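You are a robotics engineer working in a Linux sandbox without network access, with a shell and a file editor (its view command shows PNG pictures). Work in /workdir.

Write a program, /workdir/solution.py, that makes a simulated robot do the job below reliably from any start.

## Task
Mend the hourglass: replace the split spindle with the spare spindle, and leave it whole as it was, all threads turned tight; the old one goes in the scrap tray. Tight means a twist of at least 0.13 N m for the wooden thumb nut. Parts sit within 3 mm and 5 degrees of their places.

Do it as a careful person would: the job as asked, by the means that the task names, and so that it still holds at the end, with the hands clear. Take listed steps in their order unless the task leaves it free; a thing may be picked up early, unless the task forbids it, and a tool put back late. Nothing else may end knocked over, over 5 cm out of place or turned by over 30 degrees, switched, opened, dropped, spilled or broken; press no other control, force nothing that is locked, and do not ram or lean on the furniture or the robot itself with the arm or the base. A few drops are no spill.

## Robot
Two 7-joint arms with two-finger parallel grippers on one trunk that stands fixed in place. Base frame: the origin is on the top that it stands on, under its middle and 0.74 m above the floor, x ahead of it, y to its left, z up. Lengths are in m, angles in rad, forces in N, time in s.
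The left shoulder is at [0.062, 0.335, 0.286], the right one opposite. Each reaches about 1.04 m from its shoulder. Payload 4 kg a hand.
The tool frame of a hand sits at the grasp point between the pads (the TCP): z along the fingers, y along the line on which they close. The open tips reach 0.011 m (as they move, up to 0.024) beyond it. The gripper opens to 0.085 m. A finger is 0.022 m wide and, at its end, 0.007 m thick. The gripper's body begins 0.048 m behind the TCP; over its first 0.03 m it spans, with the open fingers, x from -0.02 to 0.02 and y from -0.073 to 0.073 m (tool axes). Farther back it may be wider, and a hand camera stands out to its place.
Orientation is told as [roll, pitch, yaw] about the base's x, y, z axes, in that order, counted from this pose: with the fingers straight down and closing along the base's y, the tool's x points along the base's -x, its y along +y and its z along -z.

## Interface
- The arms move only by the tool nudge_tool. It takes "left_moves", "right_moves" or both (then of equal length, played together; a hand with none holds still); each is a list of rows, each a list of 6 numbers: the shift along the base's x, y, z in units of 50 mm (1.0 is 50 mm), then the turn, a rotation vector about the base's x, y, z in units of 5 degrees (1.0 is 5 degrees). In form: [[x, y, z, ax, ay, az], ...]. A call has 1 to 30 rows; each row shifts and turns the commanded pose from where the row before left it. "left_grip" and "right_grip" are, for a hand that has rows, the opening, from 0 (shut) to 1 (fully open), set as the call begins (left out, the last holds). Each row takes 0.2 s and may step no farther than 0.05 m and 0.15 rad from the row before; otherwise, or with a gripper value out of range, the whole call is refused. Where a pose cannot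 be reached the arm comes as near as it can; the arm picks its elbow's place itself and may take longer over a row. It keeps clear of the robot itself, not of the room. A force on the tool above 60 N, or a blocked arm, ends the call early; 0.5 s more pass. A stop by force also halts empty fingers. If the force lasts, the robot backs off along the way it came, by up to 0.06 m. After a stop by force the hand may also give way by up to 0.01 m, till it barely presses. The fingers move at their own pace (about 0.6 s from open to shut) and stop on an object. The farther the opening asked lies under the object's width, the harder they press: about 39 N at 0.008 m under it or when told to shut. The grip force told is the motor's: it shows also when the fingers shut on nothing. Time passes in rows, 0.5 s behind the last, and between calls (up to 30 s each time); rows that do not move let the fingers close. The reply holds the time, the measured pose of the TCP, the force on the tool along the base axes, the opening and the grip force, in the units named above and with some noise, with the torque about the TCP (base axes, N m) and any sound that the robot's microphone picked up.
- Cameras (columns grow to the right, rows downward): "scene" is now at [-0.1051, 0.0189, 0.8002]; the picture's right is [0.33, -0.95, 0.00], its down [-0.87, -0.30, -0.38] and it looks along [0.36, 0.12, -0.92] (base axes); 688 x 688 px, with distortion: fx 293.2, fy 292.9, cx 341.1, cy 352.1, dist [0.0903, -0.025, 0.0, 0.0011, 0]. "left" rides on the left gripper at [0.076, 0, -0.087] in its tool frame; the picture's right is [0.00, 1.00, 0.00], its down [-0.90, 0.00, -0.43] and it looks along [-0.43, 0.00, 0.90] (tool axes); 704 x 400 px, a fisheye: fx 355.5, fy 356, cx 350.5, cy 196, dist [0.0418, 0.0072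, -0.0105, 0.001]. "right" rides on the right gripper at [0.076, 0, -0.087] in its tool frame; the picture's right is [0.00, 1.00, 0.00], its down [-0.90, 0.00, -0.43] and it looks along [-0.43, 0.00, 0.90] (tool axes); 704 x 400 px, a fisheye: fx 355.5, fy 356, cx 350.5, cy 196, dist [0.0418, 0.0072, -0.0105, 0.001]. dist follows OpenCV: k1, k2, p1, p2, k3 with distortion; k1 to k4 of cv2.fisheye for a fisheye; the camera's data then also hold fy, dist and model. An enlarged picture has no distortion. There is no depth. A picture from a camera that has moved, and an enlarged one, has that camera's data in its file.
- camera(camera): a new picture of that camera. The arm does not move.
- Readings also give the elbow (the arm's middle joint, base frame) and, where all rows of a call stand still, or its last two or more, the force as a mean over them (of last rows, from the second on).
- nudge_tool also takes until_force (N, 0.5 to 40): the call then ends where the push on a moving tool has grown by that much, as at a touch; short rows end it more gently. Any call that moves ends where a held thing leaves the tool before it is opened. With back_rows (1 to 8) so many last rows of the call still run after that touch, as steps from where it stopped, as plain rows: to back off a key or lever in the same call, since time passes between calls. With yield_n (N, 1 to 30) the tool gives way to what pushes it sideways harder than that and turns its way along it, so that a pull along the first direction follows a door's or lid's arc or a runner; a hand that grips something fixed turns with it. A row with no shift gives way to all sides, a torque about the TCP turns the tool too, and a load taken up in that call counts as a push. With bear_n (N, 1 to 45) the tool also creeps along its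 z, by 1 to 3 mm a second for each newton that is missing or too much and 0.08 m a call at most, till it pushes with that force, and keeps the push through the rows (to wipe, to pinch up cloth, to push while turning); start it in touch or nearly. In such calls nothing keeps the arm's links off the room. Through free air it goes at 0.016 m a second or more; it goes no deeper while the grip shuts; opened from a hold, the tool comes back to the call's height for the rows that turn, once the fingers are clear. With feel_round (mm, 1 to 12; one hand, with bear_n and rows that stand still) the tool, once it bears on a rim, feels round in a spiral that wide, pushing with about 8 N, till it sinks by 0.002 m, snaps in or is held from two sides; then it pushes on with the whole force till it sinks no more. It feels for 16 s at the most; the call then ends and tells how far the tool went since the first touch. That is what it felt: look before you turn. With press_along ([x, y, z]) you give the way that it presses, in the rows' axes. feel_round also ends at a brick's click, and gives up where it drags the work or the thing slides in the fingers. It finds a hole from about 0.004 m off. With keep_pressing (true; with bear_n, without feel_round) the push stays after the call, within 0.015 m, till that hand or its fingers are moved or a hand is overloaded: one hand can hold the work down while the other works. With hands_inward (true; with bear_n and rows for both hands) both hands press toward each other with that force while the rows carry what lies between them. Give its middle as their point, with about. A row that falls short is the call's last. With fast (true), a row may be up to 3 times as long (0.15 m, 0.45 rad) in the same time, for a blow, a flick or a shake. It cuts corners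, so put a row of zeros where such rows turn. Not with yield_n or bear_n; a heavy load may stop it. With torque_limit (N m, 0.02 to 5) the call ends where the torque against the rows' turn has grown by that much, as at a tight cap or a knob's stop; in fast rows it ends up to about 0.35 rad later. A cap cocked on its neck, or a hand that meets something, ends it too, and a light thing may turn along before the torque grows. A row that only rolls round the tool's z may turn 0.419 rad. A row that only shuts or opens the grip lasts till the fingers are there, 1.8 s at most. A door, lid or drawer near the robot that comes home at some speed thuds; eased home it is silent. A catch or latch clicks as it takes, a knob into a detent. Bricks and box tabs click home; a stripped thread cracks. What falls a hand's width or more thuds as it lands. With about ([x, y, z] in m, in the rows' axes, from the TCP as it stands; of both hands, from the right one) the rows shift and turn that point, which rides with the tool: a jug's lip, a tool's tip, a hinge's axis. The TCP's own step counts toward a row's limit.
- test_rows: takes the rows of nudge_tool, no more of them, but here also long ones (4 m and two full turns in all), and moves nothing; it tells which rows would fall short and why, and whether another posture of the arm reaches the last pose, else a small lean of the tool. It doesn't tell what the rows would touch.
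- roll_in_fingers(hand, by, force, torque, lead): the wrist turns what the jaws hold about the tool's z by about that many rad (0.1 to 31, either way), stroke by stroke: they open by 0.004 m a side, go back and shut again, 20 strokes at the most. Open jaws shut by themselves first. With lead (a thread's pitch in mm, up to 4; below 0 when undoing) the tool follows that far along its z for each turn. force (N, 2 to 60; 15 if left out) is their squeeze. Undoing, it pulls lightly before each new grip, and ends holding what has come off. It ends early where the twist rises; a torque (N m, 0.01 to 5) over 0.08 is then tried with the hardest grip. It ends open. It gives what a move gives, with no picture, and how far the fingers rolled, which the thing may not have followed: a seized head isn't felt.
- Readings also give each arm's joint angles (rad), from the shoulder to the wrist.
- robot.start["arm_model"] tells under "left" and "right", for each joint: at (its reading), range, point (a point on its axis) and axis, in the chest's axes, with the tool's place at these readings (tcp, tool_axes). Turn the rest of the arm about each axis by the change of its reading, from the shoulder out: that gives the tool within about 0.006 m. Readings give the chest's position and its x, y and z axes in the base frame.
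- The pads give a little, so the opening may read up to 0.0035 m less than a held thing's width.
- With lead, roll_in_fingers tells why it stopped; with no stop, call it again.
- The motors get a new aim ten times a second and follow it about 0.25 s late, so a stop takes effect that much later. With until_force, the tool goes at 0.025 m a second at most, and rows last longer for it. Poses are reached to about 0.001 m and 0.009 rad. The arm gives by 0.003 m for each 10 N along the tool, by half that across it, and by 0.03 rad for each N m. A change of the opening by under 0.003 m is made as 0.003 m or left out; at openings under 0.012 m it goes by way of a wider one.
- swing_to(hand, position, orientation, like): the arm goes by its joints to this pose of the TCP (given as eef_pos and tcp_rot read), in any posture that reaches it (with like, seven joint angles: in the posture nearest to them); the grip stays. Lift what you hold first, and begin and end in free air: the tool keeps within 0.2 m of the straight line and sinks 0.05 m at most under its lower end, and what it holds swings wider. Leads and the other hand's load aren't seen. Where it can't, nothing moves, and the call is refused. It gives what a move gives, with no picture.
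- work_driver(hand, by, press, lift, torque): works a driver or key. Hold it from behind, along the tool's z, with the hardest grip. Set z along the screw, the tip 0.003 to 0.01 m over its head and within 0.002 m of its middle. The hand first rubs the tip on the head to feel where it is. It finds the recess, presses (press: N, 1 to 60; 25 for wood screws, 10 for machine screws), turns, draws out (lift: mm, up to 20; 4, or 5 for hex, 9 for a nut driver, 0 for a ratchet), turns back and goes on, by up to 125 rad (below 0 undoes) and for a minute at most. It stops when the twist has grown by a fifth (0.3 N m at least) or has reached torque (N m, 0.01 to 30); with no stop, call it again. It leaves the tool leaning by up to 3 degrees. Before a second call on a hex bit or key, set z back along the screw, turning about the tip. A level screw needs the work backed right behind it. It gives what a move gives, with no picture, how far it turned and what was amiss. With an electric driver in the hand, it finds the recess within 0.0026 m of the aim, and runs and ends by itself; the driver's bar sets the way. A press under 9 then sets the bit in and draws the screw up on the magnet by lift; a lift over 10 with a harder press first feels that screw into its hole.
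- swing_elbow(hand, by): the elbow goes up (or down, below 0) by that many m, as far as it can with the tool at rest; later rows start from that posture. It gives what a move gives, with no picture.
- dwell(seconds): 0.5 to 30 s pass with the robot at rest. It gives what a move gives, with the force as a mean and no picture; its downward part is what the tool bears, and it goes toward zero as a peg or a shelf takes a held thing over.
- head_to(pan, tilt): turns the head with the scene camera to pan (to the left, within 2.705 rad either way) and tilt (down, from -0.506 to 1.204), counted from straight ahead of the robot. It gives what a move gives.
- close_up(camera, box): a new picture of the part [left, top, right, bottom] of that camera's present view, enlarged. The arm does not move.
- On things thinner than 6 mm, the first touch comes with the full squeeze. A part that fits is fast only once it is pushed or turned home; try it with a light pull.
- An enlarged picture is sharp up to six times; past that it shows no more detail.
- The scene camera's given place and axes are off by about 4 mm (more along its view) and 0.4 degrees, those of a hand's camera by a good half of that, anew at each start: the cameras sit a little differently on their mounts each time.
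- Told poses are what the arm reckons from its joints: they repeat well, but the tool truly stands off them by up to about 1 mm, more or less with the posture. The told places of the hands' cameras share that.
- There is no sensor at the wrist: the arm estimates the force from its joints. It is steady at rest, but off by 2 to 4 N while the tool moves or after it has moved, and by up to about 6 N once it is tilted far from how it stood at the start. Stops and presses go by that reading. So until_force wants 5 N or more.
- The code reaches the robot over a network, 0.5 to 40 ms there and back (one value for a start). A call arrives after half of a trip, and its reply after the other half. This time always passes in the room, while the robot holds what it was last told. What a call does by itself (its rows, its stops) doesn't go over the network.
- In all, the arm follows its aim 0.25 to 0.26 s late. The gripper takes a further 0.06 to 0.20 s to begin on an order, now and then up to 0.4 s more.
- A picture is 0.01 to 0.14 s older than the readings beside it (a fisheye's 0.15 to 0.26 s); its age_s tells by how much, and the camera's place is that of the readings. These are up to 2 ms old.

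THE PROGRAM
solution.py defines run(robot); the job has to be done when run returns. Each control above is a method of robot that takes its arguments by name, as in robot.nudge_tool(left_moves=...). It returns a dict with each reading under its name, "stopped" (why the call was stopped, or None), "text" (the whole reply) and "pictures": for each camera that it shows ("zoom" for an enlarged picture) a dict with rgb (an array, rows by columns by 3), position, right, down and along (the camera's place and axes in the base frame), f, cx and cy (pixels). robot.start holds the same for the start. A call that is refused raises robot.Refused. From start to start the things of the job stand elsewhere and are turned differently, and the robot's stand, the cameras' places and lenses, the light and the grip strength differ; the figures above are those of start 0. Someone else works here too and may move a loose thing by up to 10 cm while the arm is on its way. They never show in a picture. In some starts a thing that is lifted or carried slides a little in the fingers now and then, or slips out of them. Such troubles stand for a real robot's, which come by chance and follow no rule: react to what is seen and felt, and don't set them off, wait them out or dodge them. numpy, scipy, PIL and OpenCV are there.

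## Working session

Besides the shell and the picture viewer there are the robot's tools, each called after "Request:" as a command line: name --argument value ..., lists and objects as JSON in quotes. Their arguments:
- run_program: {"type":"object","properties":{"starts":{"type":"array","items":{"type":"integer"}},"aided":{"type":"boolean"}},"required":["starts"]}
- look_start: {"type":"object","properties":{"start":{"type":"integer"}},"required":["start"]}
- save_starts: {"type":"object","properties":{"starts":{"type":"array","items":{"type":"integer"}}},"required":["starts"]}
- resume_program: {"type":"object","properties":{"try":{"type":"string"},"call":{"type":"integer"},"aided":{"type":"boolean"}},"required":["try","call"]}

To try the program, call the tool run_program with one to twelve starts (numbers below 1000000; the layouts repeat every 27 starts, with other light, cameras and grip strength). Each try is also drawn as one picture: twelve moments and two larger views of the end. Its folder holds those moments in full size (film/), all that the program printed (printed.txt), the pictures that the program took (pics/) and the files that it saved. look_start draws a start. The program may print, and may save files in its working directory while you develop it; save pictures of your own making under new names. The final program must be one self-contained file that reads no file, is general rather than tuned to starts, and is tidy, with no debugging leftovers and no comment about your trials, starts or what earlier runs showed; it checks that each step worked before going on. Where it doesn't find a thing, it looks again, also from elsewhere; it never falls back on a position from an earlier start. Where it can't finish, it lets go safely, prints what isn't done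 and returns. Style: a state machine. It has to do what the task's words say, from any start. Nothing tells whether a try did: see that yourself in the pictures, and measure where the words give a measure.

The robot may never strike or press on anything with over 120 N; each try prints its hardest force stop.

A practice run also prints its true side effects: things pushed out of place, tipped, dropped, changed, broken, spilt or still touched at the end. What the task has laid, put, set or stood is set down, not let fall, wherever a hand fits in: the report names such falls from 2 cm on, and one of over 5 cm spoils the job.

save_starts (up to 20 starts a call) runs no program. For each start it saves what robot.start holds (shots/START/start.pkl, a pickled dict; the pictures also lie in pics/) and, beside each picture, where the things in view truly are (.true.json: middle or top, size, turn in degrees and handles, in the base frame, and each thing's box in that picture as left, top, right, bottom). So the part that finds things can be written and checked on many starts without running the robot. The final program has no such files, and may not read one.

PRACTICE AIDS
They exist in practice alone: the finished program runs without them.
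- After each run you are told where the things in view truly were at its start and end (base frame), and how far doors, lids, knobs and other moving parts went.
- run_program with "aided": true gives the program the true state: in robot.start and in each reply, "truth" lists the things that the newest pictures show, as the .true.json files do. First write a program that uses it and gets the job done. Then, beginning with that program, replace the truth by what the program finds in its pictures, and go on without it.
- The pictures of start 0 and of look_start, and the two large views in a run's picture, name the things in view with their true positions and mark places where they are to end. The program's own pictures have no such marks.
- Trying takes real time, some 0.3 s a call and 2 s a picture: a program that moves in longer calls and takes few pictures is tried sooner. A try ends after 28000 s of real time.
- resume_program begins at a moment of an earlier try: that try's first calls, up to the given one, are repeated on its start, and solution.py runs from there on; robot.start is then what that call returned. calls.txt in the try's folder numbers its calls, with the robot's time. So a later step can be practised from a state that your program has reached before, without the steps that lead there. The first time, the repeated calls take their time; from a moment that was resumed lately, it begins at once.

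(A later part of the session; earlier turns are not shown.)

View /workdir/runs/024_start150/film.png

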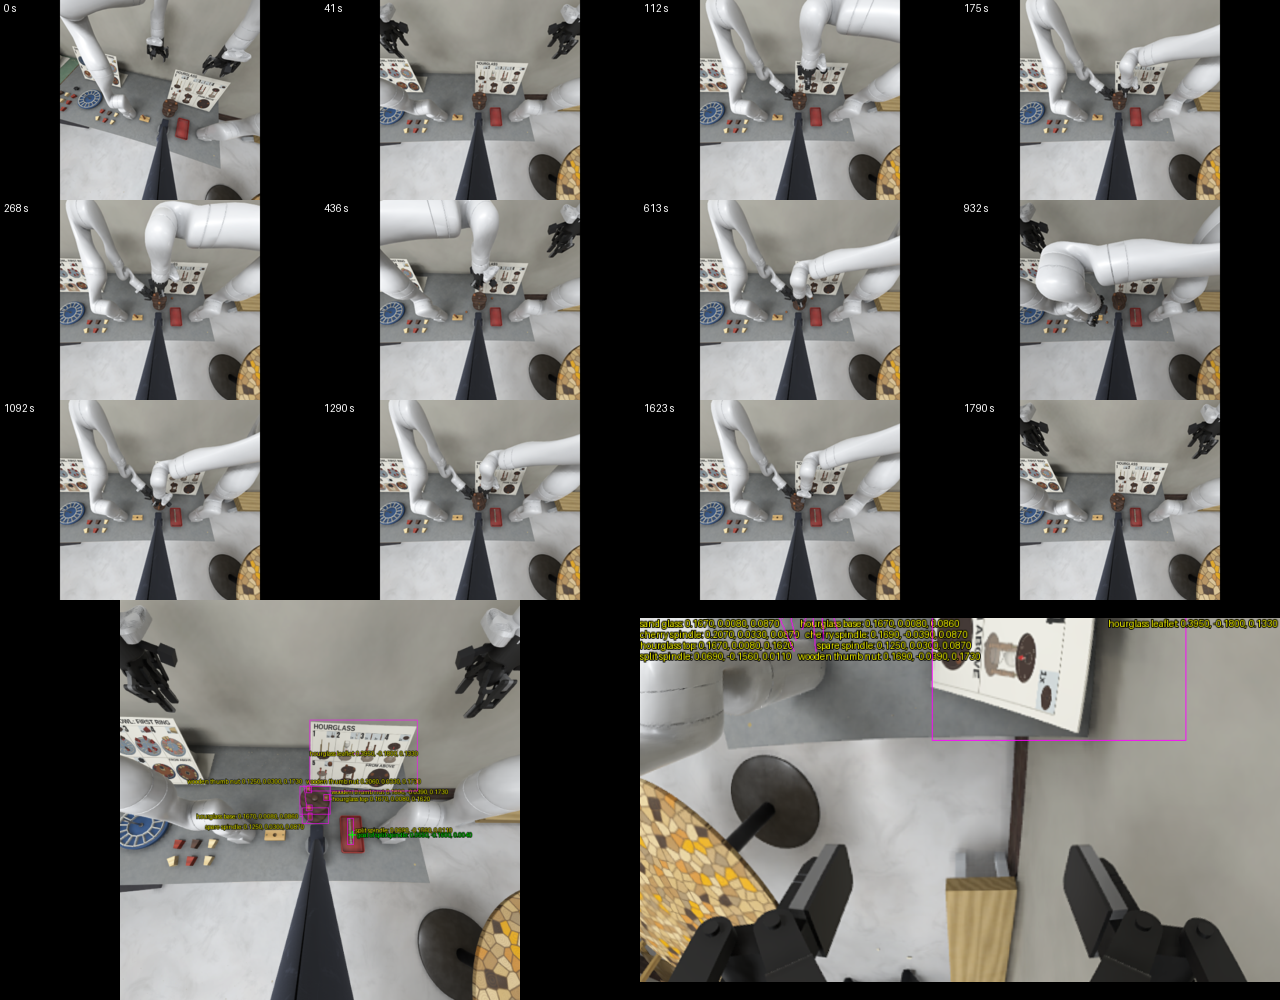

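```bash
cd /workdir && cat tight.py; grep -n "^==" runs/023_start148/log.txt | tail -6; awk '/^== screw_on/{n++} n==3' runs/023_start148/log.txt | grep -v "^    ~" | sed -n '20,60p' | cut -c1-420
```

```text
import sys,re,glob
for run in sorted(glob.glob(f'runs/{sys.argv[1]}*')):
    st={}; rows=[]; state=''
    for l in open(run+'/log.txt'):
        if l.startswith('=='):
            if state=='screw_on' and rows:
                P=rows[-1][1]; key=min((k for k in st if k.startswith('nut')),key=lambda k:(st[k][0]-P[0])**2+(st[k][1]-P[1])**2)
                rel=lambda s:(s[key][3]-s['base1'][3])
                o=[]; r0=rel(rows[0][2]); 
                seen=False
                for n,P,s,l2 in rows:
                    if 'roll_' in l2: seen=True; o.append('R%d(%s %s)'%((r0-rel(s)+180)%360-180,re.search(r'rolled: ([\d.]+)',l2).group(1),'T' if 'rose to the torque' in l2 else l2[l2.find("'stopped"):][:50]))
                    elif 'torque_limit' in l2:
                        m=re.search(r'row (\d+)',l2); o.append('t%d(row%s g%s)'%((r0-rel(s)+180)%360-180,m and m.group(1),re.search(r' g[\d.]+/(\d+)',l2).group(1)))
                print(run[9:],key,*o,'end',(r0-rel(st)+180)%360-180,'z',st[key][2])
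            state=l.split()[1]; rows=[]
        m=re.match(r'(\d+) t\d+ (\w+)',l)
        if not m: continue
        for nm,x,y,z,yaw,t in re.findall(r'(\w+)\((-?\d+),(-?\d+),(-?\d+) y(-?\d+) t(\w+)\)',l): st[nm]=(int(x),int(y),int(z),int(yaw),t)
        p=re.search(r' n(\d+) \[(.*?)\]',l)
        if p: rows.append((int(m.group(1)),eval(p.group(2)),dict(st),l))
660:== let_go 509 t1587
667:== turn_back 515 t1606
668:== inspect 515 t1606
676:== recover 519 t1613
681:== survey 523 t1621
687:== inspect 526 t1622
471 t1426 nudge r n29 [237.8, -26.2, 192.1] r[-0.1, 0.0, 31.7] F[1.5, -0.9, -1.1] Tz-0.09 g34.3/0 J3 -0.1   | cherry2(238,-27,87 y126 t0) spare1(272,47,87 y86 t0) top1(234,21,162 y125 t0) nut1(191,40,173 y-118 t0) nut3(272,47,173 y-34 t0)
472 t1432 nudge r n29 [237.5, -26.0, 191.4] r[-0.2, 0.0, 98.3] F[1.3, -2.8, -0.9] Tz-0.14 g21.6/21 J3 1.0   | cherry2(238,-26,87 y125 t0) nut1(191,41,173 y-118 t0) nut2(238,-26,175 y104 t0)
473 t1439 nudge r n29 [237.5, -25.8, 191.5] r[0.0, -0.1, 31.5] F[3.2, 0.1, -0.7] Tz0.08 g34.3/0 J3 -0.1   | cherry2(238,-27,87 y125 t0)
474 t1446 nudge r n29 [237.3, -25.8, 190.9] r[-0.3, -0.1, 98.3] F[-0.8, -1.6, -0.4] Tz-0.06 g21.6/21 J3 1.0   | sand glass1(233,21,87 y125 t0) cherry2(238,-26,87 y125 t0) spare1(272,47,87 y85 t0) nut2(238,-26,175 y170 t0) nut3(272,48,173 y-34 t0)
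475 t1452 nudge r n29 [238.0, -26.2, 191.0] r[-0.1, 0.0, 31.8] F[0.8, -3.1, -1.8] Tz-0.13 g33.7/0 J3 -0.1   | sand glass1(233,20,87 y125 t0) cherry2(237,-26,87 y125 t0) nut2(237,-26,175 y170 t0) nut3(272,47,173 y-34 t0)
476 t1459 nudge r n29 [237.4, -25.5, 190.1] r[-0.1, 0.0, 98.2] F[0.9, -0.8, -0.1] Tz0.03 g21.6/17 J3 1.0   | sand glass1(234,21,87 y125 t0) cherry2(238,-26,87 y125 t0) nut2(238,-26,174 y-123 t0) nut3(272,48,173 y-34 t0)
477 t1465 nudge r n29 [237.8, -25.9, 190.1] r[0.0, 0.1, 31.5] F[2.1, -1.8, -0.3] Tz0.09 g33.7/0 J3 -0.1   | sand glass1(233,20,87 y125 t0) cherry2(237,-26,87 y125 t0) nut2(237,-26,174 y-123 t0) nut3(272,47,173 y-34 t0)
478 t1472 nudge r n29 [237.2, -25.6, 189.4] r[-0.1, -0.1, 98.3] F[-0.1, -2.0, -1.2] Tz-0.01 g21.1/20 J3 1.0   | sand glass1(233,21,87 y125 t0) cherry2(238,-26,87 y125 t0) spare1(272,48,87 y85 t0) nut2(237,-26,173 y-57 t0) nut3(272,48,173 y-34 t0)
479 t1478 nudge r n29 [237.7, -26.0, 189.8] r[-0.2, -0.1, 31.5] F[0.0, -2.9, 0.2] Tz-0.1 g34.3/0 J3 -0.1   | cherry2(237,-26,87 y125 t0) spare1(272,47,87 y85 t0) nut3(272,47,173 y-34 t0)
480 t1494 roll_ r n0 [237.2, -25.9, 189.1] r[0.1, -0.1, -39.9] F[0.9, -2.2, -0.3] Tz0.02 g31.9/0 J3 -0.0 STOP the twist at the wrist rose to the torque asked for ['fingers rolled: 2.112', 'strokes: 3', 'stopped: the twist at the wrist rose to the torque asked for'] | base1(233,22,86 y124 t0) sand glass1(233,21,87 y124 t0) cherry1(191,43,87 y121 t0) cherry2(236,-26,87 y124 t0) spare1(273,48,87 y84 t0) top1(233,22,162 
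481 t1496 nudge r n9 [236.9, -25.9, 189.4] r[0.0, -0.2, 31.9] F[0.7, -1.8, 1.2] Tz0.03 g34.8/0 J3 -0.3   | spare1(272,48,87 y84 t0) nut3(272,48,173 y-35 t0)
482 t1498 nudge r n2 [236.7, -25.7, 189.6] r[0.1, -0.3, 31.6] F[0.2, 1.3, 0.1] Tz-0.11 g21.1/25 J3 -0.3   | base1(233,21,86 y124 t0) cherry1(191,42,87 y121 t0) spare1(273,47,87 y84 t0) top1(233,21,163 y124 t0) nut1(191,42,173 y-119 t0) nut2(236,-26,173 y167 t0) nut3(273,47,173 y-35 t0)
483 t1500 nudge r n7 [236.8, -25.5, 189.1] r[-0.1, 0.0, -8.3] F[0.9, -1.4, -0.2] Tz0.1 g21.1/25 J3 -0.2   | base1(233,22,86 y123 t0) cherry1(191,43,87 y121 t0) top1(233,22,162 y123 t0) nut1(191,43,173 y-119 t0) nut2(236,-25,173 y167 t0)
484 t1502 nudge r n6 [237.0, -25.5, 189.2] r[0.0, -0.1, 31.7] F[-0.5, -1.2, -0.6] Tz-0.17 g34.3/0 J3 -0.3   | base1(233,22,86 y124 t0) spare1(272,48,87 y84 t0) top1(233,22,162 y124 t0) nut3(272,48,173 y-35 t0)
485 t1509 roll_ r n0 [237.0, -24.7, 189.5] r[-0.1, 0.1, -8.4] F[0.8, -1.0, -1.7] Tz0.02 g31.7/0 J3 -0.4  ['fingers rolled: 0.698', 'strokes: 1'] | base1(232,24,86 y121 t0) sand glass1(232,24,87 y121 t0) cherry1(191,47,87 y119 t0) cherry2(233,-24,87 y122 t0) spare1(273,48,87 y82 t0) top1(232,24,162 y121 t0) nut1(191,47,173 y-122 t0) nut2(233,-23,173 y157 t0) nut3(273,48,173 y-38 t0)
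486 t1511 nudge r n6 [236.9, -24.7, 188.7] r[0.1, 0.0, 31.7] F[0.0, -0.9, -0.5] Tz-0.11 g34.8/0 J3 -0.6   | cherry1(191,47,87 y118 t0)
487 t1513 nudge r n7 [237.2, -24.4, 189.7] r[0.0, -0.4, -14.7] F[0.5, -1.4, -1.2] Tz-0.06 g34.8/0 J3 -0.4   | cherry2(233,-24,87 y121 t0) nut3(272,48,173 y-38 t0)
488 t1514 nudge r n2 [237.0, -24.2, 189.5] r[0.0, -0.4, -14.1] F[1.6, 0.2, -1.7] Tz0.08 g21.6/43 J3 -0.4   | nut3(273,48,173 y-38 t0)
489 t1516 nudge r n8 [237.1, -22.3, 189.2] r[0.4, -0.5, 31.4] F[1.3, 2.5, -0.6] Tz-0.18 g20.9/43 J3 -0.6   | base1(232,23,86 y121 t0) sand glass1(232,22,87 y121 t0) cherry1(191,45,87 y119 t0) cherry2(233,-25,87 y122 t0) spare1(272,47,87 y82 t0) top1(232,22,163 y121 t0) nut1(191,45,173 y-122 t0) nut2(233,-25,173 y-168 t0) nut3(272,46,173 y-38 t0)
490 t1518 nudge r n2 [237.2, -21.7, 189.1] r[0.3, -0.5, 31.4] F[0.1, -0.9, -0.7] Tz-0.03 g33.7/0 J3 -0.6   | sand glass1(232,23,87 y121 t0) cherry1(191,46,87 y119 t0) cherry2(233,-24,87 y122 t0) spare1(273,47,87 y82 t0) top1(232,23,162 y121 t0) nut1(191,46,173 y-122 t0) nut2(233,-24,173 y-168 t0) nut3(273,47,173 y-38 t0)
491 t1530 roll_ r n0 [236.9, -21.2, 189.0] r[0.2, 0.1, 4.7] F[1.4, -1.5, -2.8] Tz-0.06 g31.7/0 J3 -0.5 STOP the twist at the wrist rose to the torque asked for ['fingers rolled: 0.192', 'strokes: 2', 'stopped: the twist at the wrist rose to the torque asked for'] | base1(231,25,86 y118 t0) sand glass1(231,25,87 y118 t0) cherry1(192,50,87 y116 t0) cherry2(230,-22,87 y119 t0) spare1(273,48,87 y79 t0) top1(231,26,162 y1
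492 t1532 nudge r n5 [237.4, -21.2, 189.4] r[0.3, 0.0, 31.8] F[1.3, -1.8, -1.4] Tz-0.08 g34.8/0 J3 -0.6   | nut2(230,-21,173 y167 t0) nut3(273,48,173 y-41 t0)
493 t1534 nudge r n2 [236.5, -18.8, 189.8] r[0.0, -0.1, 31.9] F[0.9, 2.6, -0.4] Tz0.06 g21.6/25 J3 -0.6   | sand glass1(231,25,87 y119 t0) cherry1(192,50,88 y116 t0) spare1(273,47,87 y79 t0) top1(232,25,163 y118 t0) nut1(192,49,174 y-124 t0) nut2(231,-22,173 y167 t0) nut3(273,47,173 y-40 t0)
494 t1535 nudge r n7 [237.0, -21.4, 189.3] r[-0.3, -0.2, -8.0] F[-0.4, 0.8, 2.0] Tz0.05 g21.6/25 J3 -0.5   | base1(231,26,86 y117 t0) sand glass1(230,26,87 y117 t0) cherry1(192,52,87 y114 t0) cherry2(228,-21,87 y117 t0) spare1(273,47,87 y77 t0) top1(231,27,162 y117 t0) nut1(191,52,173 y-126 t0) nut2(228,-21,173 y163 t0) nut3(273,47,173 y-42 t0)
495 t1537 nudge r n6 [236.7, -21.3, 189.1] r[-0.2, -0.1, 31.9] F[2.2, -1.4, -0.4] Tz0.03 g34.3/0 J3 -0.6   | cherry1(191,52,87 y114 t0) spare1(273,48,87 y77 t0) nut2(228,-20,173 y163 t0) nut3(273,48,173 y-42 t0)
496 t1544 roll_ r n0 [233.3, -16.5, 190.3] r[-0.2, 0.1, -8.6] F[0.7, -3.3, -1.1] Tz0.1 g31.7/0 J3 -0.6  ['fingers rolled: 0.698', 'strokes: 1'] | base1(230,29,86 y114 t0) sand glass1(229,29,87 y114 t0) cherry1(192,57,87 y111 t0) cherry2(225,-18,87 y114 t0) spare1(273,48,87 y75 t0) top1(230,29,162 y114 t0) nut1(192,57,173 y-129 t0) nut2(225,-18,173 y147 t0) nut3(273,48,173 y-45 t0)
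497 t1546 nudge r n6 [233.4, -16.3, 189.1] r[0.3, -0.1, 31.9] F[0.9, -1.6, -1.6] Tz-0.12 g34.8/0 J3 -0.8   | 
498 t1548 nudge r n7 [233.5, -16.7, 188.9] r[0.1, -0.1, -14.2] F[-0.4, 0.5, 0.1] Tz0.01 g34.8/0 J3 -0.6   | 
499 t1549 nudge r n2 [233.1, -18.0, 188.9] r[-0.2, 0.0, -14.1] F[-1.9, -3.2, 0.9] Tz0.1 g20.9/43 J3 -0.6   | base1(230,30,86 y114 t0) sand glass1(230,30,87 y114 t0) cherry1(192,58,87 y111 t0) cherry2(225,-17,88 y114 t0) spare1(273,49,87 y74 t0) top1(230,31,163 y114 t0) nut1(192,59,173 y-129 t0) nut2(225,-16,174 y147 t0) nut3(273,49,173 y-45 t0)
500 t1551 nudge r n8 [232.7, -15.2, 188.4] r[0.4, 0.0, 31.9] F[-1.0, 1.3, -0.9] Tz0.03 g20.9/43 J3 -0.8   | base1(230,27,86 y114 t0) sand glass1(230,27,87 y115 t0) cherry1(192,55,87 y112 t0) cherry2(225,-20,87 y115 t0) spare1(273,47,87 y75 t0) top1(230,27,163 y114 t0) nut1(192,55,173 y-128 t0) nut2(226,-20,173 y-169 t0) nut3(273,47,173 y-44 t0)
501 t1552 nudge r n2 [234.0, -17.1, 189.3] r[0.4, -0.1, 31.9] F[0.2, -0.3, -1.3] Tz0.05 g34.3/0 J3 -0.8   | base1(230,28,86 y114 t0) sand glass1(230,28,87 y114 t0) cherry1(192,56,87 y112 t0) cherry2(225,-19,87 y115 t0) top1(230,29,163 y114 t0) nut1(192,56,173 y-129 t0) nut2(225,-18,173 y-169 t0) nut3(273,48,173 y-44 t0)
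502 t1566 roll_ r n0 [231.0, -16.7, 189.7] r[-0.1, 0.2, -14.0] F[1.6, -0.5, -1.5] Tz-0.06 g31.7/0 J3 -0.6 STOP the twist at the wrist rose to the torque asked for ['fingers rolled: 0.506', 'strokes: 2', 'stopped: the twist at the wrist rose to the torque asked for'] | base1(229,31,86 y111 t0) sand glass1(229,31,87 y111 t0) cherry1(193,61,87 y109 t0) cherry2(222,-16,87 y112 t0) spare1(273,48,87 y72 t0) top1(229,32,163
503 t1568 nudge r n7 [230.5, -16.6, 189.1] r[0.1, 0.1, 31.4] F[0.9, -0.8, -2.9] Tz0.02 g34.3/0 J3 -0.8   | 
504 t1570 nudge r n2 [229.8, -14.5, 189.8] r[0.2, 0.2, 31.5] F[-1.1, 1.4, 1.2] Tz-0.05 g21.1/26 J3 -0.8   | base1(230,29,86 y113 t1) sand glass1(230,29,87 y113 t1) cherry1(193,58,88 y110 t1) cherry2(224,-18,87 y113 t1) spare1(273,47,87 y73 t1) top1(231,29,163 y113 t1) nut1(193,57,174 y-130 t1) nut2(225,-18,173 y152 t1) nut3(274,47,173 y-46 t1)
505 t1572 nudge r n7 [230.8, -16.8, 189.0] r[-0.1, 0.1, -8.9] F[0.7, -3.3, -0.3] Tz-0.1 g20.9/24 J3 -0.6   | base1(229,31,86 y112 t0) sand glass1(229,30,87 y112 t0) cherry1(192,60,87 y110 t0) cherry2(223,-16,87 y113 t0) spare1(273,48,87 y73 t0) top1(229,31,163 y112 t0) nut1(192,60,173 y-131 t0) nut2(223,-16,173 y151 t0) nut3(273,49,173 y-46 t0)
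506 t1573 nudge r n6 [230.6, -15.9, 189.5] r[0.1, 0.1, 31.5] F[1.8, -1.0, 0.9] Tz-0.08 g34.1/0 J3 -0.8   | base1(229,30,86 y112 t0) cherry1(192,59,87 y110 t0) top1(229,31,162 y112 t0) nut1(192,59,173 y-131 t0) nut3(273,48,173 y-46 t0)
507 t1585 roll_ r n0 [229.3, -13.5, 189.7] r[0.2, 0.1, 21.6] F[2.2, -0.7, 0.7] Tz0.03 g31.7/0 J3 -0.7 STOP the twist at the wrist rose to the torque asked for ['fingers rolled: 0.035', 'strokes: 2', 'stopped: the twist at the wrist rose to the torque asked for'] | cherry1(192,60,87 y109 t0) nut2(223,-16,173 y148 t0) nut3(273,48,173 y-47 t0)
508 t1586 nudge r n3 [229.2, -13.4, 188.7] r[0.3, 0.1, 31.5] F[-0.5, 0.6, 0.3] Tz-0.03 g34.8/0 J3 -0.8   | 
509 t1587 nudge r n3 [228.9, -14.1, 225.4] r[0.2, 0.0, 31.4] F[1.1, -2.3, -1.0] Tz-0.1 g34.8/0 J3 -0.8   | 
== let_go 509 t1587
510 t1589 nudge r n6 [228.9, -13.8, 350.4] r[0.3, 0.0, 31.4] F[1.4, -2.9, -1.9] Tz-0.06 g34.8/0 J3 -0.9   | 
```

```bash
cd /workdir && for d in runs/024_start*; do echo -n "$d: "; awk '{t=$2; if($4=="roll_in_fingers") printf "%.0f ", t-p; p=t} END{print ""}' $d/calls.txt; done; for d in runs/023_start*; do echo -n "$d: "; awk '{t=$2; if($4=="roll_in_fingers") printf "%.0f ", t-p; p=t} END{print ""}' $d/calls.txt; done
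```

```text
runs/024_start150: 25 6 15 12 16 12 16 6 36 16 13 
runs/024_start152: 17 11 17 7 12 12 15 12 
runs/024_start153: 16 11 18 12 27 12 
runs/024_start158: 19 13 16 12 16 13 
runs/024_start161: 16 11 16 11 16 11 
runs/024_start162: 16 7 12 12 18 13 12 13 18 13 
runs/024_start165: 16 11 24 12 17 12 
runs/024_start168: 18 12 8 14 12 8 14 11 
runs/024_start171: 18 11 16 13 16 6 13 13 12 6 12 11 
runs/024_start178: 27 13 16 11 16 11 
runs/024_start181: 23 12 19 11 16 13 
runs/024_start183: 16 11 15 13 16 13 
runs/023_start114: 16 12 8 14 12 9 17 11 
runs/023_start126: 16 12 17 7 12 7 13 11 25 11 
runs/023_start135: 
runs/023_start137: 18 11 16 11 16 12 
runs/023_start140: 18 11 19 7 12 13 16 11 
runs/023_start142: 16 11 15 6 12 12 12 13 12 7 12 11 16 13 13 12 
runs/023_start143: 18 11 16 13 18 11 
runs/023_start145: 16 11 16 12 16 6 12 11 
runs/023_start146: 18 11 16 11 18 6 11 12 
runs/023_start148: 16 11 16 11 16 7 12 7 14 11 
runs/023_start149: 17 13 16 12 16 11 
runs/023_start97: 16 12 16 12 16 11 
```

```bash
cd /workdir && grep -n "roll_ " runs/023_start126/log.txt | tail -2 | cut -c1-700; grep -B3 "roll_ " runs/023_start126/log.txt | tail -9 | head -4| cut -c1-420; echo; grep -n "head_to\|roll_in" runs/024_start178/calls.txt; ls runs/024_start178/pics | tr '\n' ' ' | cut -c1-2500
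```

```text
773:591 t1731 roll_ l n0 [90.0, -115.6, 188.8] r[-0.6, 0.2, -155.7] F[0.6, -1.4, -0.6] Tz-0.15 g31.6/0 J3 -0.1 STOP the twist at the wrist rose to the torque asked for ['fingers rolled: 2.356', 'strokes: 4', 'stopped: the twist at the wrist rose to the torque asked for'] | base1(61,-150,86 y20 t0) sand glass1(61,-149,87 y19 t0) cherry1(91,-114,87 y35 t0) cherry2(15,-141,87 y19 t0) spare1(77,-194,87 y-140 t0) top1(61,-149,162 y20 t0) nut1(91,-114,173 y-102 t0) nut2(15,-141,173 y119 t0) nut3(77,-194,173 y88 t0)
778:596 t1749 roll_ l n0 [91.1, -115.4, 189.6] r[0.0, 0.2, -116.4] F[-0.1, -2.0, -1.5] Tz-0.03 g31.6/0 J3 0.1 STOP the twist at the wrist rose to the torque asked for ['fingers rolled: 0.035', 'strokes: 2', 'stopped: the twist at the wrist rose to the torque asked for'] | base1(61,-150,86 y20 t0) nut1(91,-113,173 y-99 t0) nut2(15,-142,173 y120 t0)
588 t1692 nudge l n29 [87.8, -113.8, 191.0] r[0.0, 0.0, -114.4] F[0.1, -2.3, -1.9] Tz-0.18 g34.0/0 J3 0.0   | base1(60,-150,86 y22 t0) sand glass1(60,-150,87 y21 t0) cherry1(88,-113,87 y37 t0) cherry2(13,-143,87 y21 t0) spare1(78,-194,87 y-138 t0) top1(60,-150,163 y22 t0) nut1(89,-113,174 y-31 t0) nut2(13,-144,173 y121 t0) nut3(77,-194,173 y90 t0)
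589 t1699 nudge l n29 [88.6, -114.7, 190.0] r[-0.1, -0.3, -48.0] F[2.3, -1.3, -2.8] Tz-0.01 g21.2/18 J3 -1.3   | base1(59,-150,86 y22 t0) sand glass1(59,-150,87 y22 t0) cherry1(88,-113,88 y37 t0) cherry2(12,-144,87 y21 t0) spare1(77,-193,87 y-138 t0) top1(59,-150,163 y22 t0) nut1(87,-113,174 y41 t0) nut2(12,-144,173 y122 t0) nut3(76,-194,173 y90 t0)
590 t1706 nudge l n29 [87.4, -114.5, 189.8] r[0.0, 0.0, -114.9] F[-0.4, -1.2, -1.7] Tz-0.16 g34.0/0 J3 0.0   | base1(60,-150,86 y22 t0) sand glass1(60,-150,87 y21 t0) cherry1(88,-113,87 y37 t0) cherry2(13,-143,87 y21 t0) spare1(77,-194,87 y-138 t0) top1(60,-150,163 y22 t0) nut1(89,-113,173 y41 t0) nut2(13,-144,173 y121 t0) nut3(77,-194,173 y90 t0)
591 t1731 roll_ l n0 [90.0, -115.6, 188.8] r[-0.6, 0.2, -155.7] F[0.6, -1.4, -0.6] Tz-0.15 g31.6/0 J3 -0.1 STOP the twist at the wrist rose to the torque asked for ['fingers rolled: 2.356', 'strokes: 4', 'stopped: the twist at the wrist rose to the torque asked for'] | base1(61,-150,86 y20 t0) sand glass1(61,-149,87 y19 t0) cherry1(91,-114,87 y35 t0) cherry2(15,-141,87 y19 t0) spare1(77,-194,87 y-140 t0) top1(61,-149

4:4 8.1 s head_to
387:387 1156.9 s roll_in_fingers
392:392 1178.5 s roll_in_fingers
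417:417 1299.4 s roll_in_fingers
422:422 1318.8 s roll_in_fingers
443:443 1394.3 s head_to
479:479 1550.6 s roll_in_fingers
484:484 1571.9 s roll_in_fingers
000_left.json 000_left.png 000_right.json 000_right.png 000_scene.json 000_scene.png 006_scene.json 006_scene.png 007_zoom.json 007_zoom.png 012_zoom.json 012_zoom.png 015_zoom.json 015_zoom.png 019_zoom.json 019_zoom.png 023_zoom.json 023_zoom.png 031_zoom.json 031_zoom.png 034_zoom.json 034_zoom.png 038_zoom.json 038_zoom.png 042_zoom.json 042_zoom.png 053_zoom.json 053_zoom.png 063_zoom.json 063_zoom.png 102_zoom.json 102_zoom.png 108_zoom.json 108_zoom.png 143_zoom.json 143_zoom.png 157_zoom.json 157_zoom.png 166_zoom.json 166_zoom.png 198_zoom.json 198_zoom.png 209_zoom.json 209_zoom.png 224_zoom.json 224_zoom.png 230_zoom.json 230_zoom.png 241_zoom.json 241_zoom.png 259_zoom.json 259_zoom.png 265_zoom.json 265_zoom.png 278_zoom.json 278_zoom.png 291_zoom.json 291_zoom.png 296_zoom.json 296_zoom.png 318_zoom.json 318_zoom.png 323_zoom.json 323_zoom.png 333_zoom.json 333_zoom.png 343_zoom.json 343_zoom.png 349_zoom.json 349_zoom.png 362_zoom.json 362_zoom.png 370_zoom.json 370_zoom.png 376_zoom.json 376_zoom.png 388_zoom.json 388_zoom.png 398_zoom.json 398_zoom.png 406_zoom.json 406_zoom.png 415_zoom.json 415_zoom.png 449_zoom.json 449_zoom.png 489_zoom.json 489_zoom.png 497_scene.json 497_scene.png 498_zoom.json 498_zoom.png 504_zoom.json 504_zoom.png 512_zoom.json 512_zoom.png 551_zoom.json 551_zoom.png 561_zoom.json 561_zoom.png 564_zoom.json 564_zoom.png 
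```

```bash
cd /workdir && for r in 143 142; do grep -B4 -A3 "left the tool" runs/023_start$r/log.txt | grep -v "^    ~" | cut -c1-330 | head -10; echo; done; grep -h -A14 "^== turn_back" runs/023_start149/log.txt runs/023_start137/log.txt | grep -v "^    ~" | cut -c1-200 | head -30
```

```text
289 t864 nudge r n2 [173.5, 210.6, 41.5] r[0.0, 0.1, -101.8] F[1.9, -0.7, -1.6] Tz0.11 g40.3/0 J3 -0.0   | 
  > line_up miss [0.02 0.23] tip [0 0 0] aim off [-0.1  0.3  0. ]
290 t866 nudge r n2 [173.5, 210.7, 41.5] r[0.0, 0.2, -101.8] F[1.8, -0.6, -1.6] Tz0.12 g26.5/34 J3 -0.0   | top1(174,210,16 y40 t0)
291 t868 nudge r n8 [173.3, 210.3, 61.7] r[0.0, 0.2, -101.8] F[1.4, -1.1, -0.9] Tz0.11 g26.5/34 J3 -0.0 until_force=12   | top1(174,210,36 y40 t0)
292 t869 nudge r n14 [173.4, 210.3, 221.1] r[0.0, 0.2, -101.8] F[2.3, 0.1, -1.3] Tz0.16 g0.0/24 J3 -0.0 STOP stopped in row 6 (right hand): the held thing left the tool; the commanded pose is now the measured one ['stopped in row 6 (right hand): the held thing left the tool; the commanded pose is now the measured one'] | top1(17
!! fit_top the right arm was stopped (stopped in row 6 (right hand): the held thing left the tool; the commanded pose is now the measured one)
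== recover 292 t869
293 t870 nudge r n1 [173.4, 210.5, 221.3] r[0.0, 0.2, -101.8] F[2.3, -0.3, -1.7] Tz0.21 g0.0/24 J3 -0.0   | 
294 t872 nudge r n6 [173.8, 209.9, 350.2] r[0.0, 0.2, -101.8] F[2.5, 0.1, 1.0] Tz0.1 g0.0/24 J3 -0.0   | 

208 t719 nudge l n8 [164.4, -46.7, 161.0] r[0.2, 0.1, 82.6] F[-1.1, -0.9, -0.5] Tz0.06 g27.5/0 J3 -0.1   | 
209 t720 nudge l n2 [164.5, -46.7, 156.2] r[0.2, 0.1, 82.6] F[-1.5, -2.6, 0.9] Tz0.0 g27.5/0 J3 -0.1   | 
  > line_up miss [0.08 0.22] tip [0 0 0] aim off [0.1 0.2 0.2]
210 t721 nudge l n2 [164.1, -46.7, 156.3] r[-0.1, 0.1, 82.6] F[0.5, -2.1, 0.0] Tz-0.06 g14.5/18 J3 -0.1   | base1(170,1,86 y-7 t0)
211 t723 nudge l n30 [164.2, -47.3, 177.6] r[-0.3, 0.2, 82.6] F[0.7, -0.3, -2.4] Tz-0.17 g11.5/0 J3 -0.1 until_force=12 STOP stopped in row 5 (left hand): the held thing left the tool; the commanded pose is now the measured one ['stopped in row 5 (left hand): the held thing left the tool; the commanded pose is now the measured o
!! pull_split the left arm was stopped (stopped in row 5 (left hand): the held thing left the tool; the commanded pose is now the measured one)
== recover 211 t723
212 t723 nudge l n1 [164.2, -47.4, 177.6] r[-0.2, 0.1, 82.6] F[0.4, 0.0, -1.6] Tz-0.11 g11.5/0 J3 -0.1   | 
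213 t725 nudge l n7 [164.3, -46.8, 349.9] r[-0.3, 0.2, 82.6] F[2.0, -1.3, -1.2] Tz-0.22 g11.5/0 J3 -0.1   | 

== turn_back 524 t1581
== inspect 524 t1581
525 t1586 swing r n0 [149.3, -19.9, 349.8] r[0.0, -0.1, -90.9] F[2.5, -1.6, -0.6] Tz0.08 g34.8/0 J3 -0.2   | 
526 t1589 nudge r n8 [149.4, -20.2, 225.0] r[0.0, -0.1, -91.2] F[2.3, -2.1, 0.6] Tz0.04 g85.2/0 J3 -0.2   | 
527 t1589 nudge r n1 [149.3, -20.3, 224.9] r[0.0, -0.1, -91.2] F[2.2, -2.2, 0.6] Tz0.03 g85.2/0 J3 -0.2   | 
528 t1589 close   | 
  > see_hourglass  [148.6, -18.8, 352.0]
529 t1591 nudge r n6 [149.5, -20.6, 350.4] r[0.0, -0.1, -91.2] F[1.4, 0.1, -1.8] Tz-0.16 g85.2/0 J3 -0.3   | 
530 t1596 swing r n0 [330.7, -399.8, 450.5] r[0.0, -0.1, -91.2] F[2.2, 0.1, 0.1] Tz-0.25 g85.2/0 J3 0.1   | 
--
== turn_back 471 t1501
472 t1507 swing l n0 [181.1, -68.4, 349.9] r[-0.3, -0.1, 104.7] F[2.3, 0.6, -0.3] Tz0.02 g28.4/0 J3 -0.1   | 
473 t1510 nudge l n8 [181.1, -67.9, 224.8] r[-0.1, 0.1, 104.7] F[0.6, -0.4, 0.0] Tz0.11 g84.8/0 J3 -0.0   | pale segment2(237,-460,11 y173 t0)
474 t1511 nudge l n1 [181.0, -67.8, 225.1] r[-0.1, 0.1, 104.7] F[0.5, -0.4, 0.0] Tz0.11 g84.8/0 J3 -0.0   | 
475 t1511 close   | 
  > see_hourglass  [180.6, -69.1, -716.9]
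476 t1512 nudge l n4 [180.1, -69.4, 225.1] r[-0.1, 0.1, 104.7] F[1.2, 0.3, -0.1] Tz0.09 g40.5/0 J3 -0.0   | 
477 t1513 nudge l n2 [181.3, -68.3, 225.2] r[-0.1, 0.1, 104.7] F[0.2, -0.6, -0.3] Tz0.11 g40.5/0 J3 -0.0   | 
478 t1515 nudge l n5 [180.1, -69.0, 193.3] r[-0.1, 0.1, 104.7] F[1.9, -0.2, 0.2] Tz-0.07 g40.5/0 J3 -0.0   | pale segment1(237,-460,11 y173 t0) pale segment2(307,-460,11 y172 t0)
479 t1516 nudge l n2 [181.7, -69.5, 191.0] r[-0.1, 0.1, 104.7] F[1.4, -0.2, 0.0] Tz-0.04 g40.5/0 J3 -0.0   | 
480 t1516 nudge l n2 [180.4, -69.2, 190.0] r[-0.1, 0.1, 104.7] F[2.0, 0.1, -0.2] Tz0.0 g40.5/0 J3 -0.0   | 
481 t1517 nudge l n2 [180.4, -69.3, 187.9] r[-0.1, 0.1, 104.7] F[2.1, -0.4, 0.0] Tz0.01 g40.5/0 J3 -0.0   | 
  > line_up miss [-0.22 -0.19] tip [0 0 0] aim off [ 0.1 -0.1 -0.6]
--
== turn_back 488 t1524
== inspect 488 t1524
489 t1526 nudge l n4 [178.5, -67.6, 224.9] r[0.1, 0.0, 109.1] F[1.5, -0.6, -1.1] Tz-0.12 g85.3/0 J3 -0.0   | 
490 t1527 nudge l n1 [178.5, -67.6, 224.9] r[0.1, 0.0, 109.1] F[1.4, -0.6, -1.1] Tz-0.12 g85.3/0 J3 -0.0   | 
491 t1527 close   | 
  > see_hourglass  [178.8, -67.7, -642.2]
```

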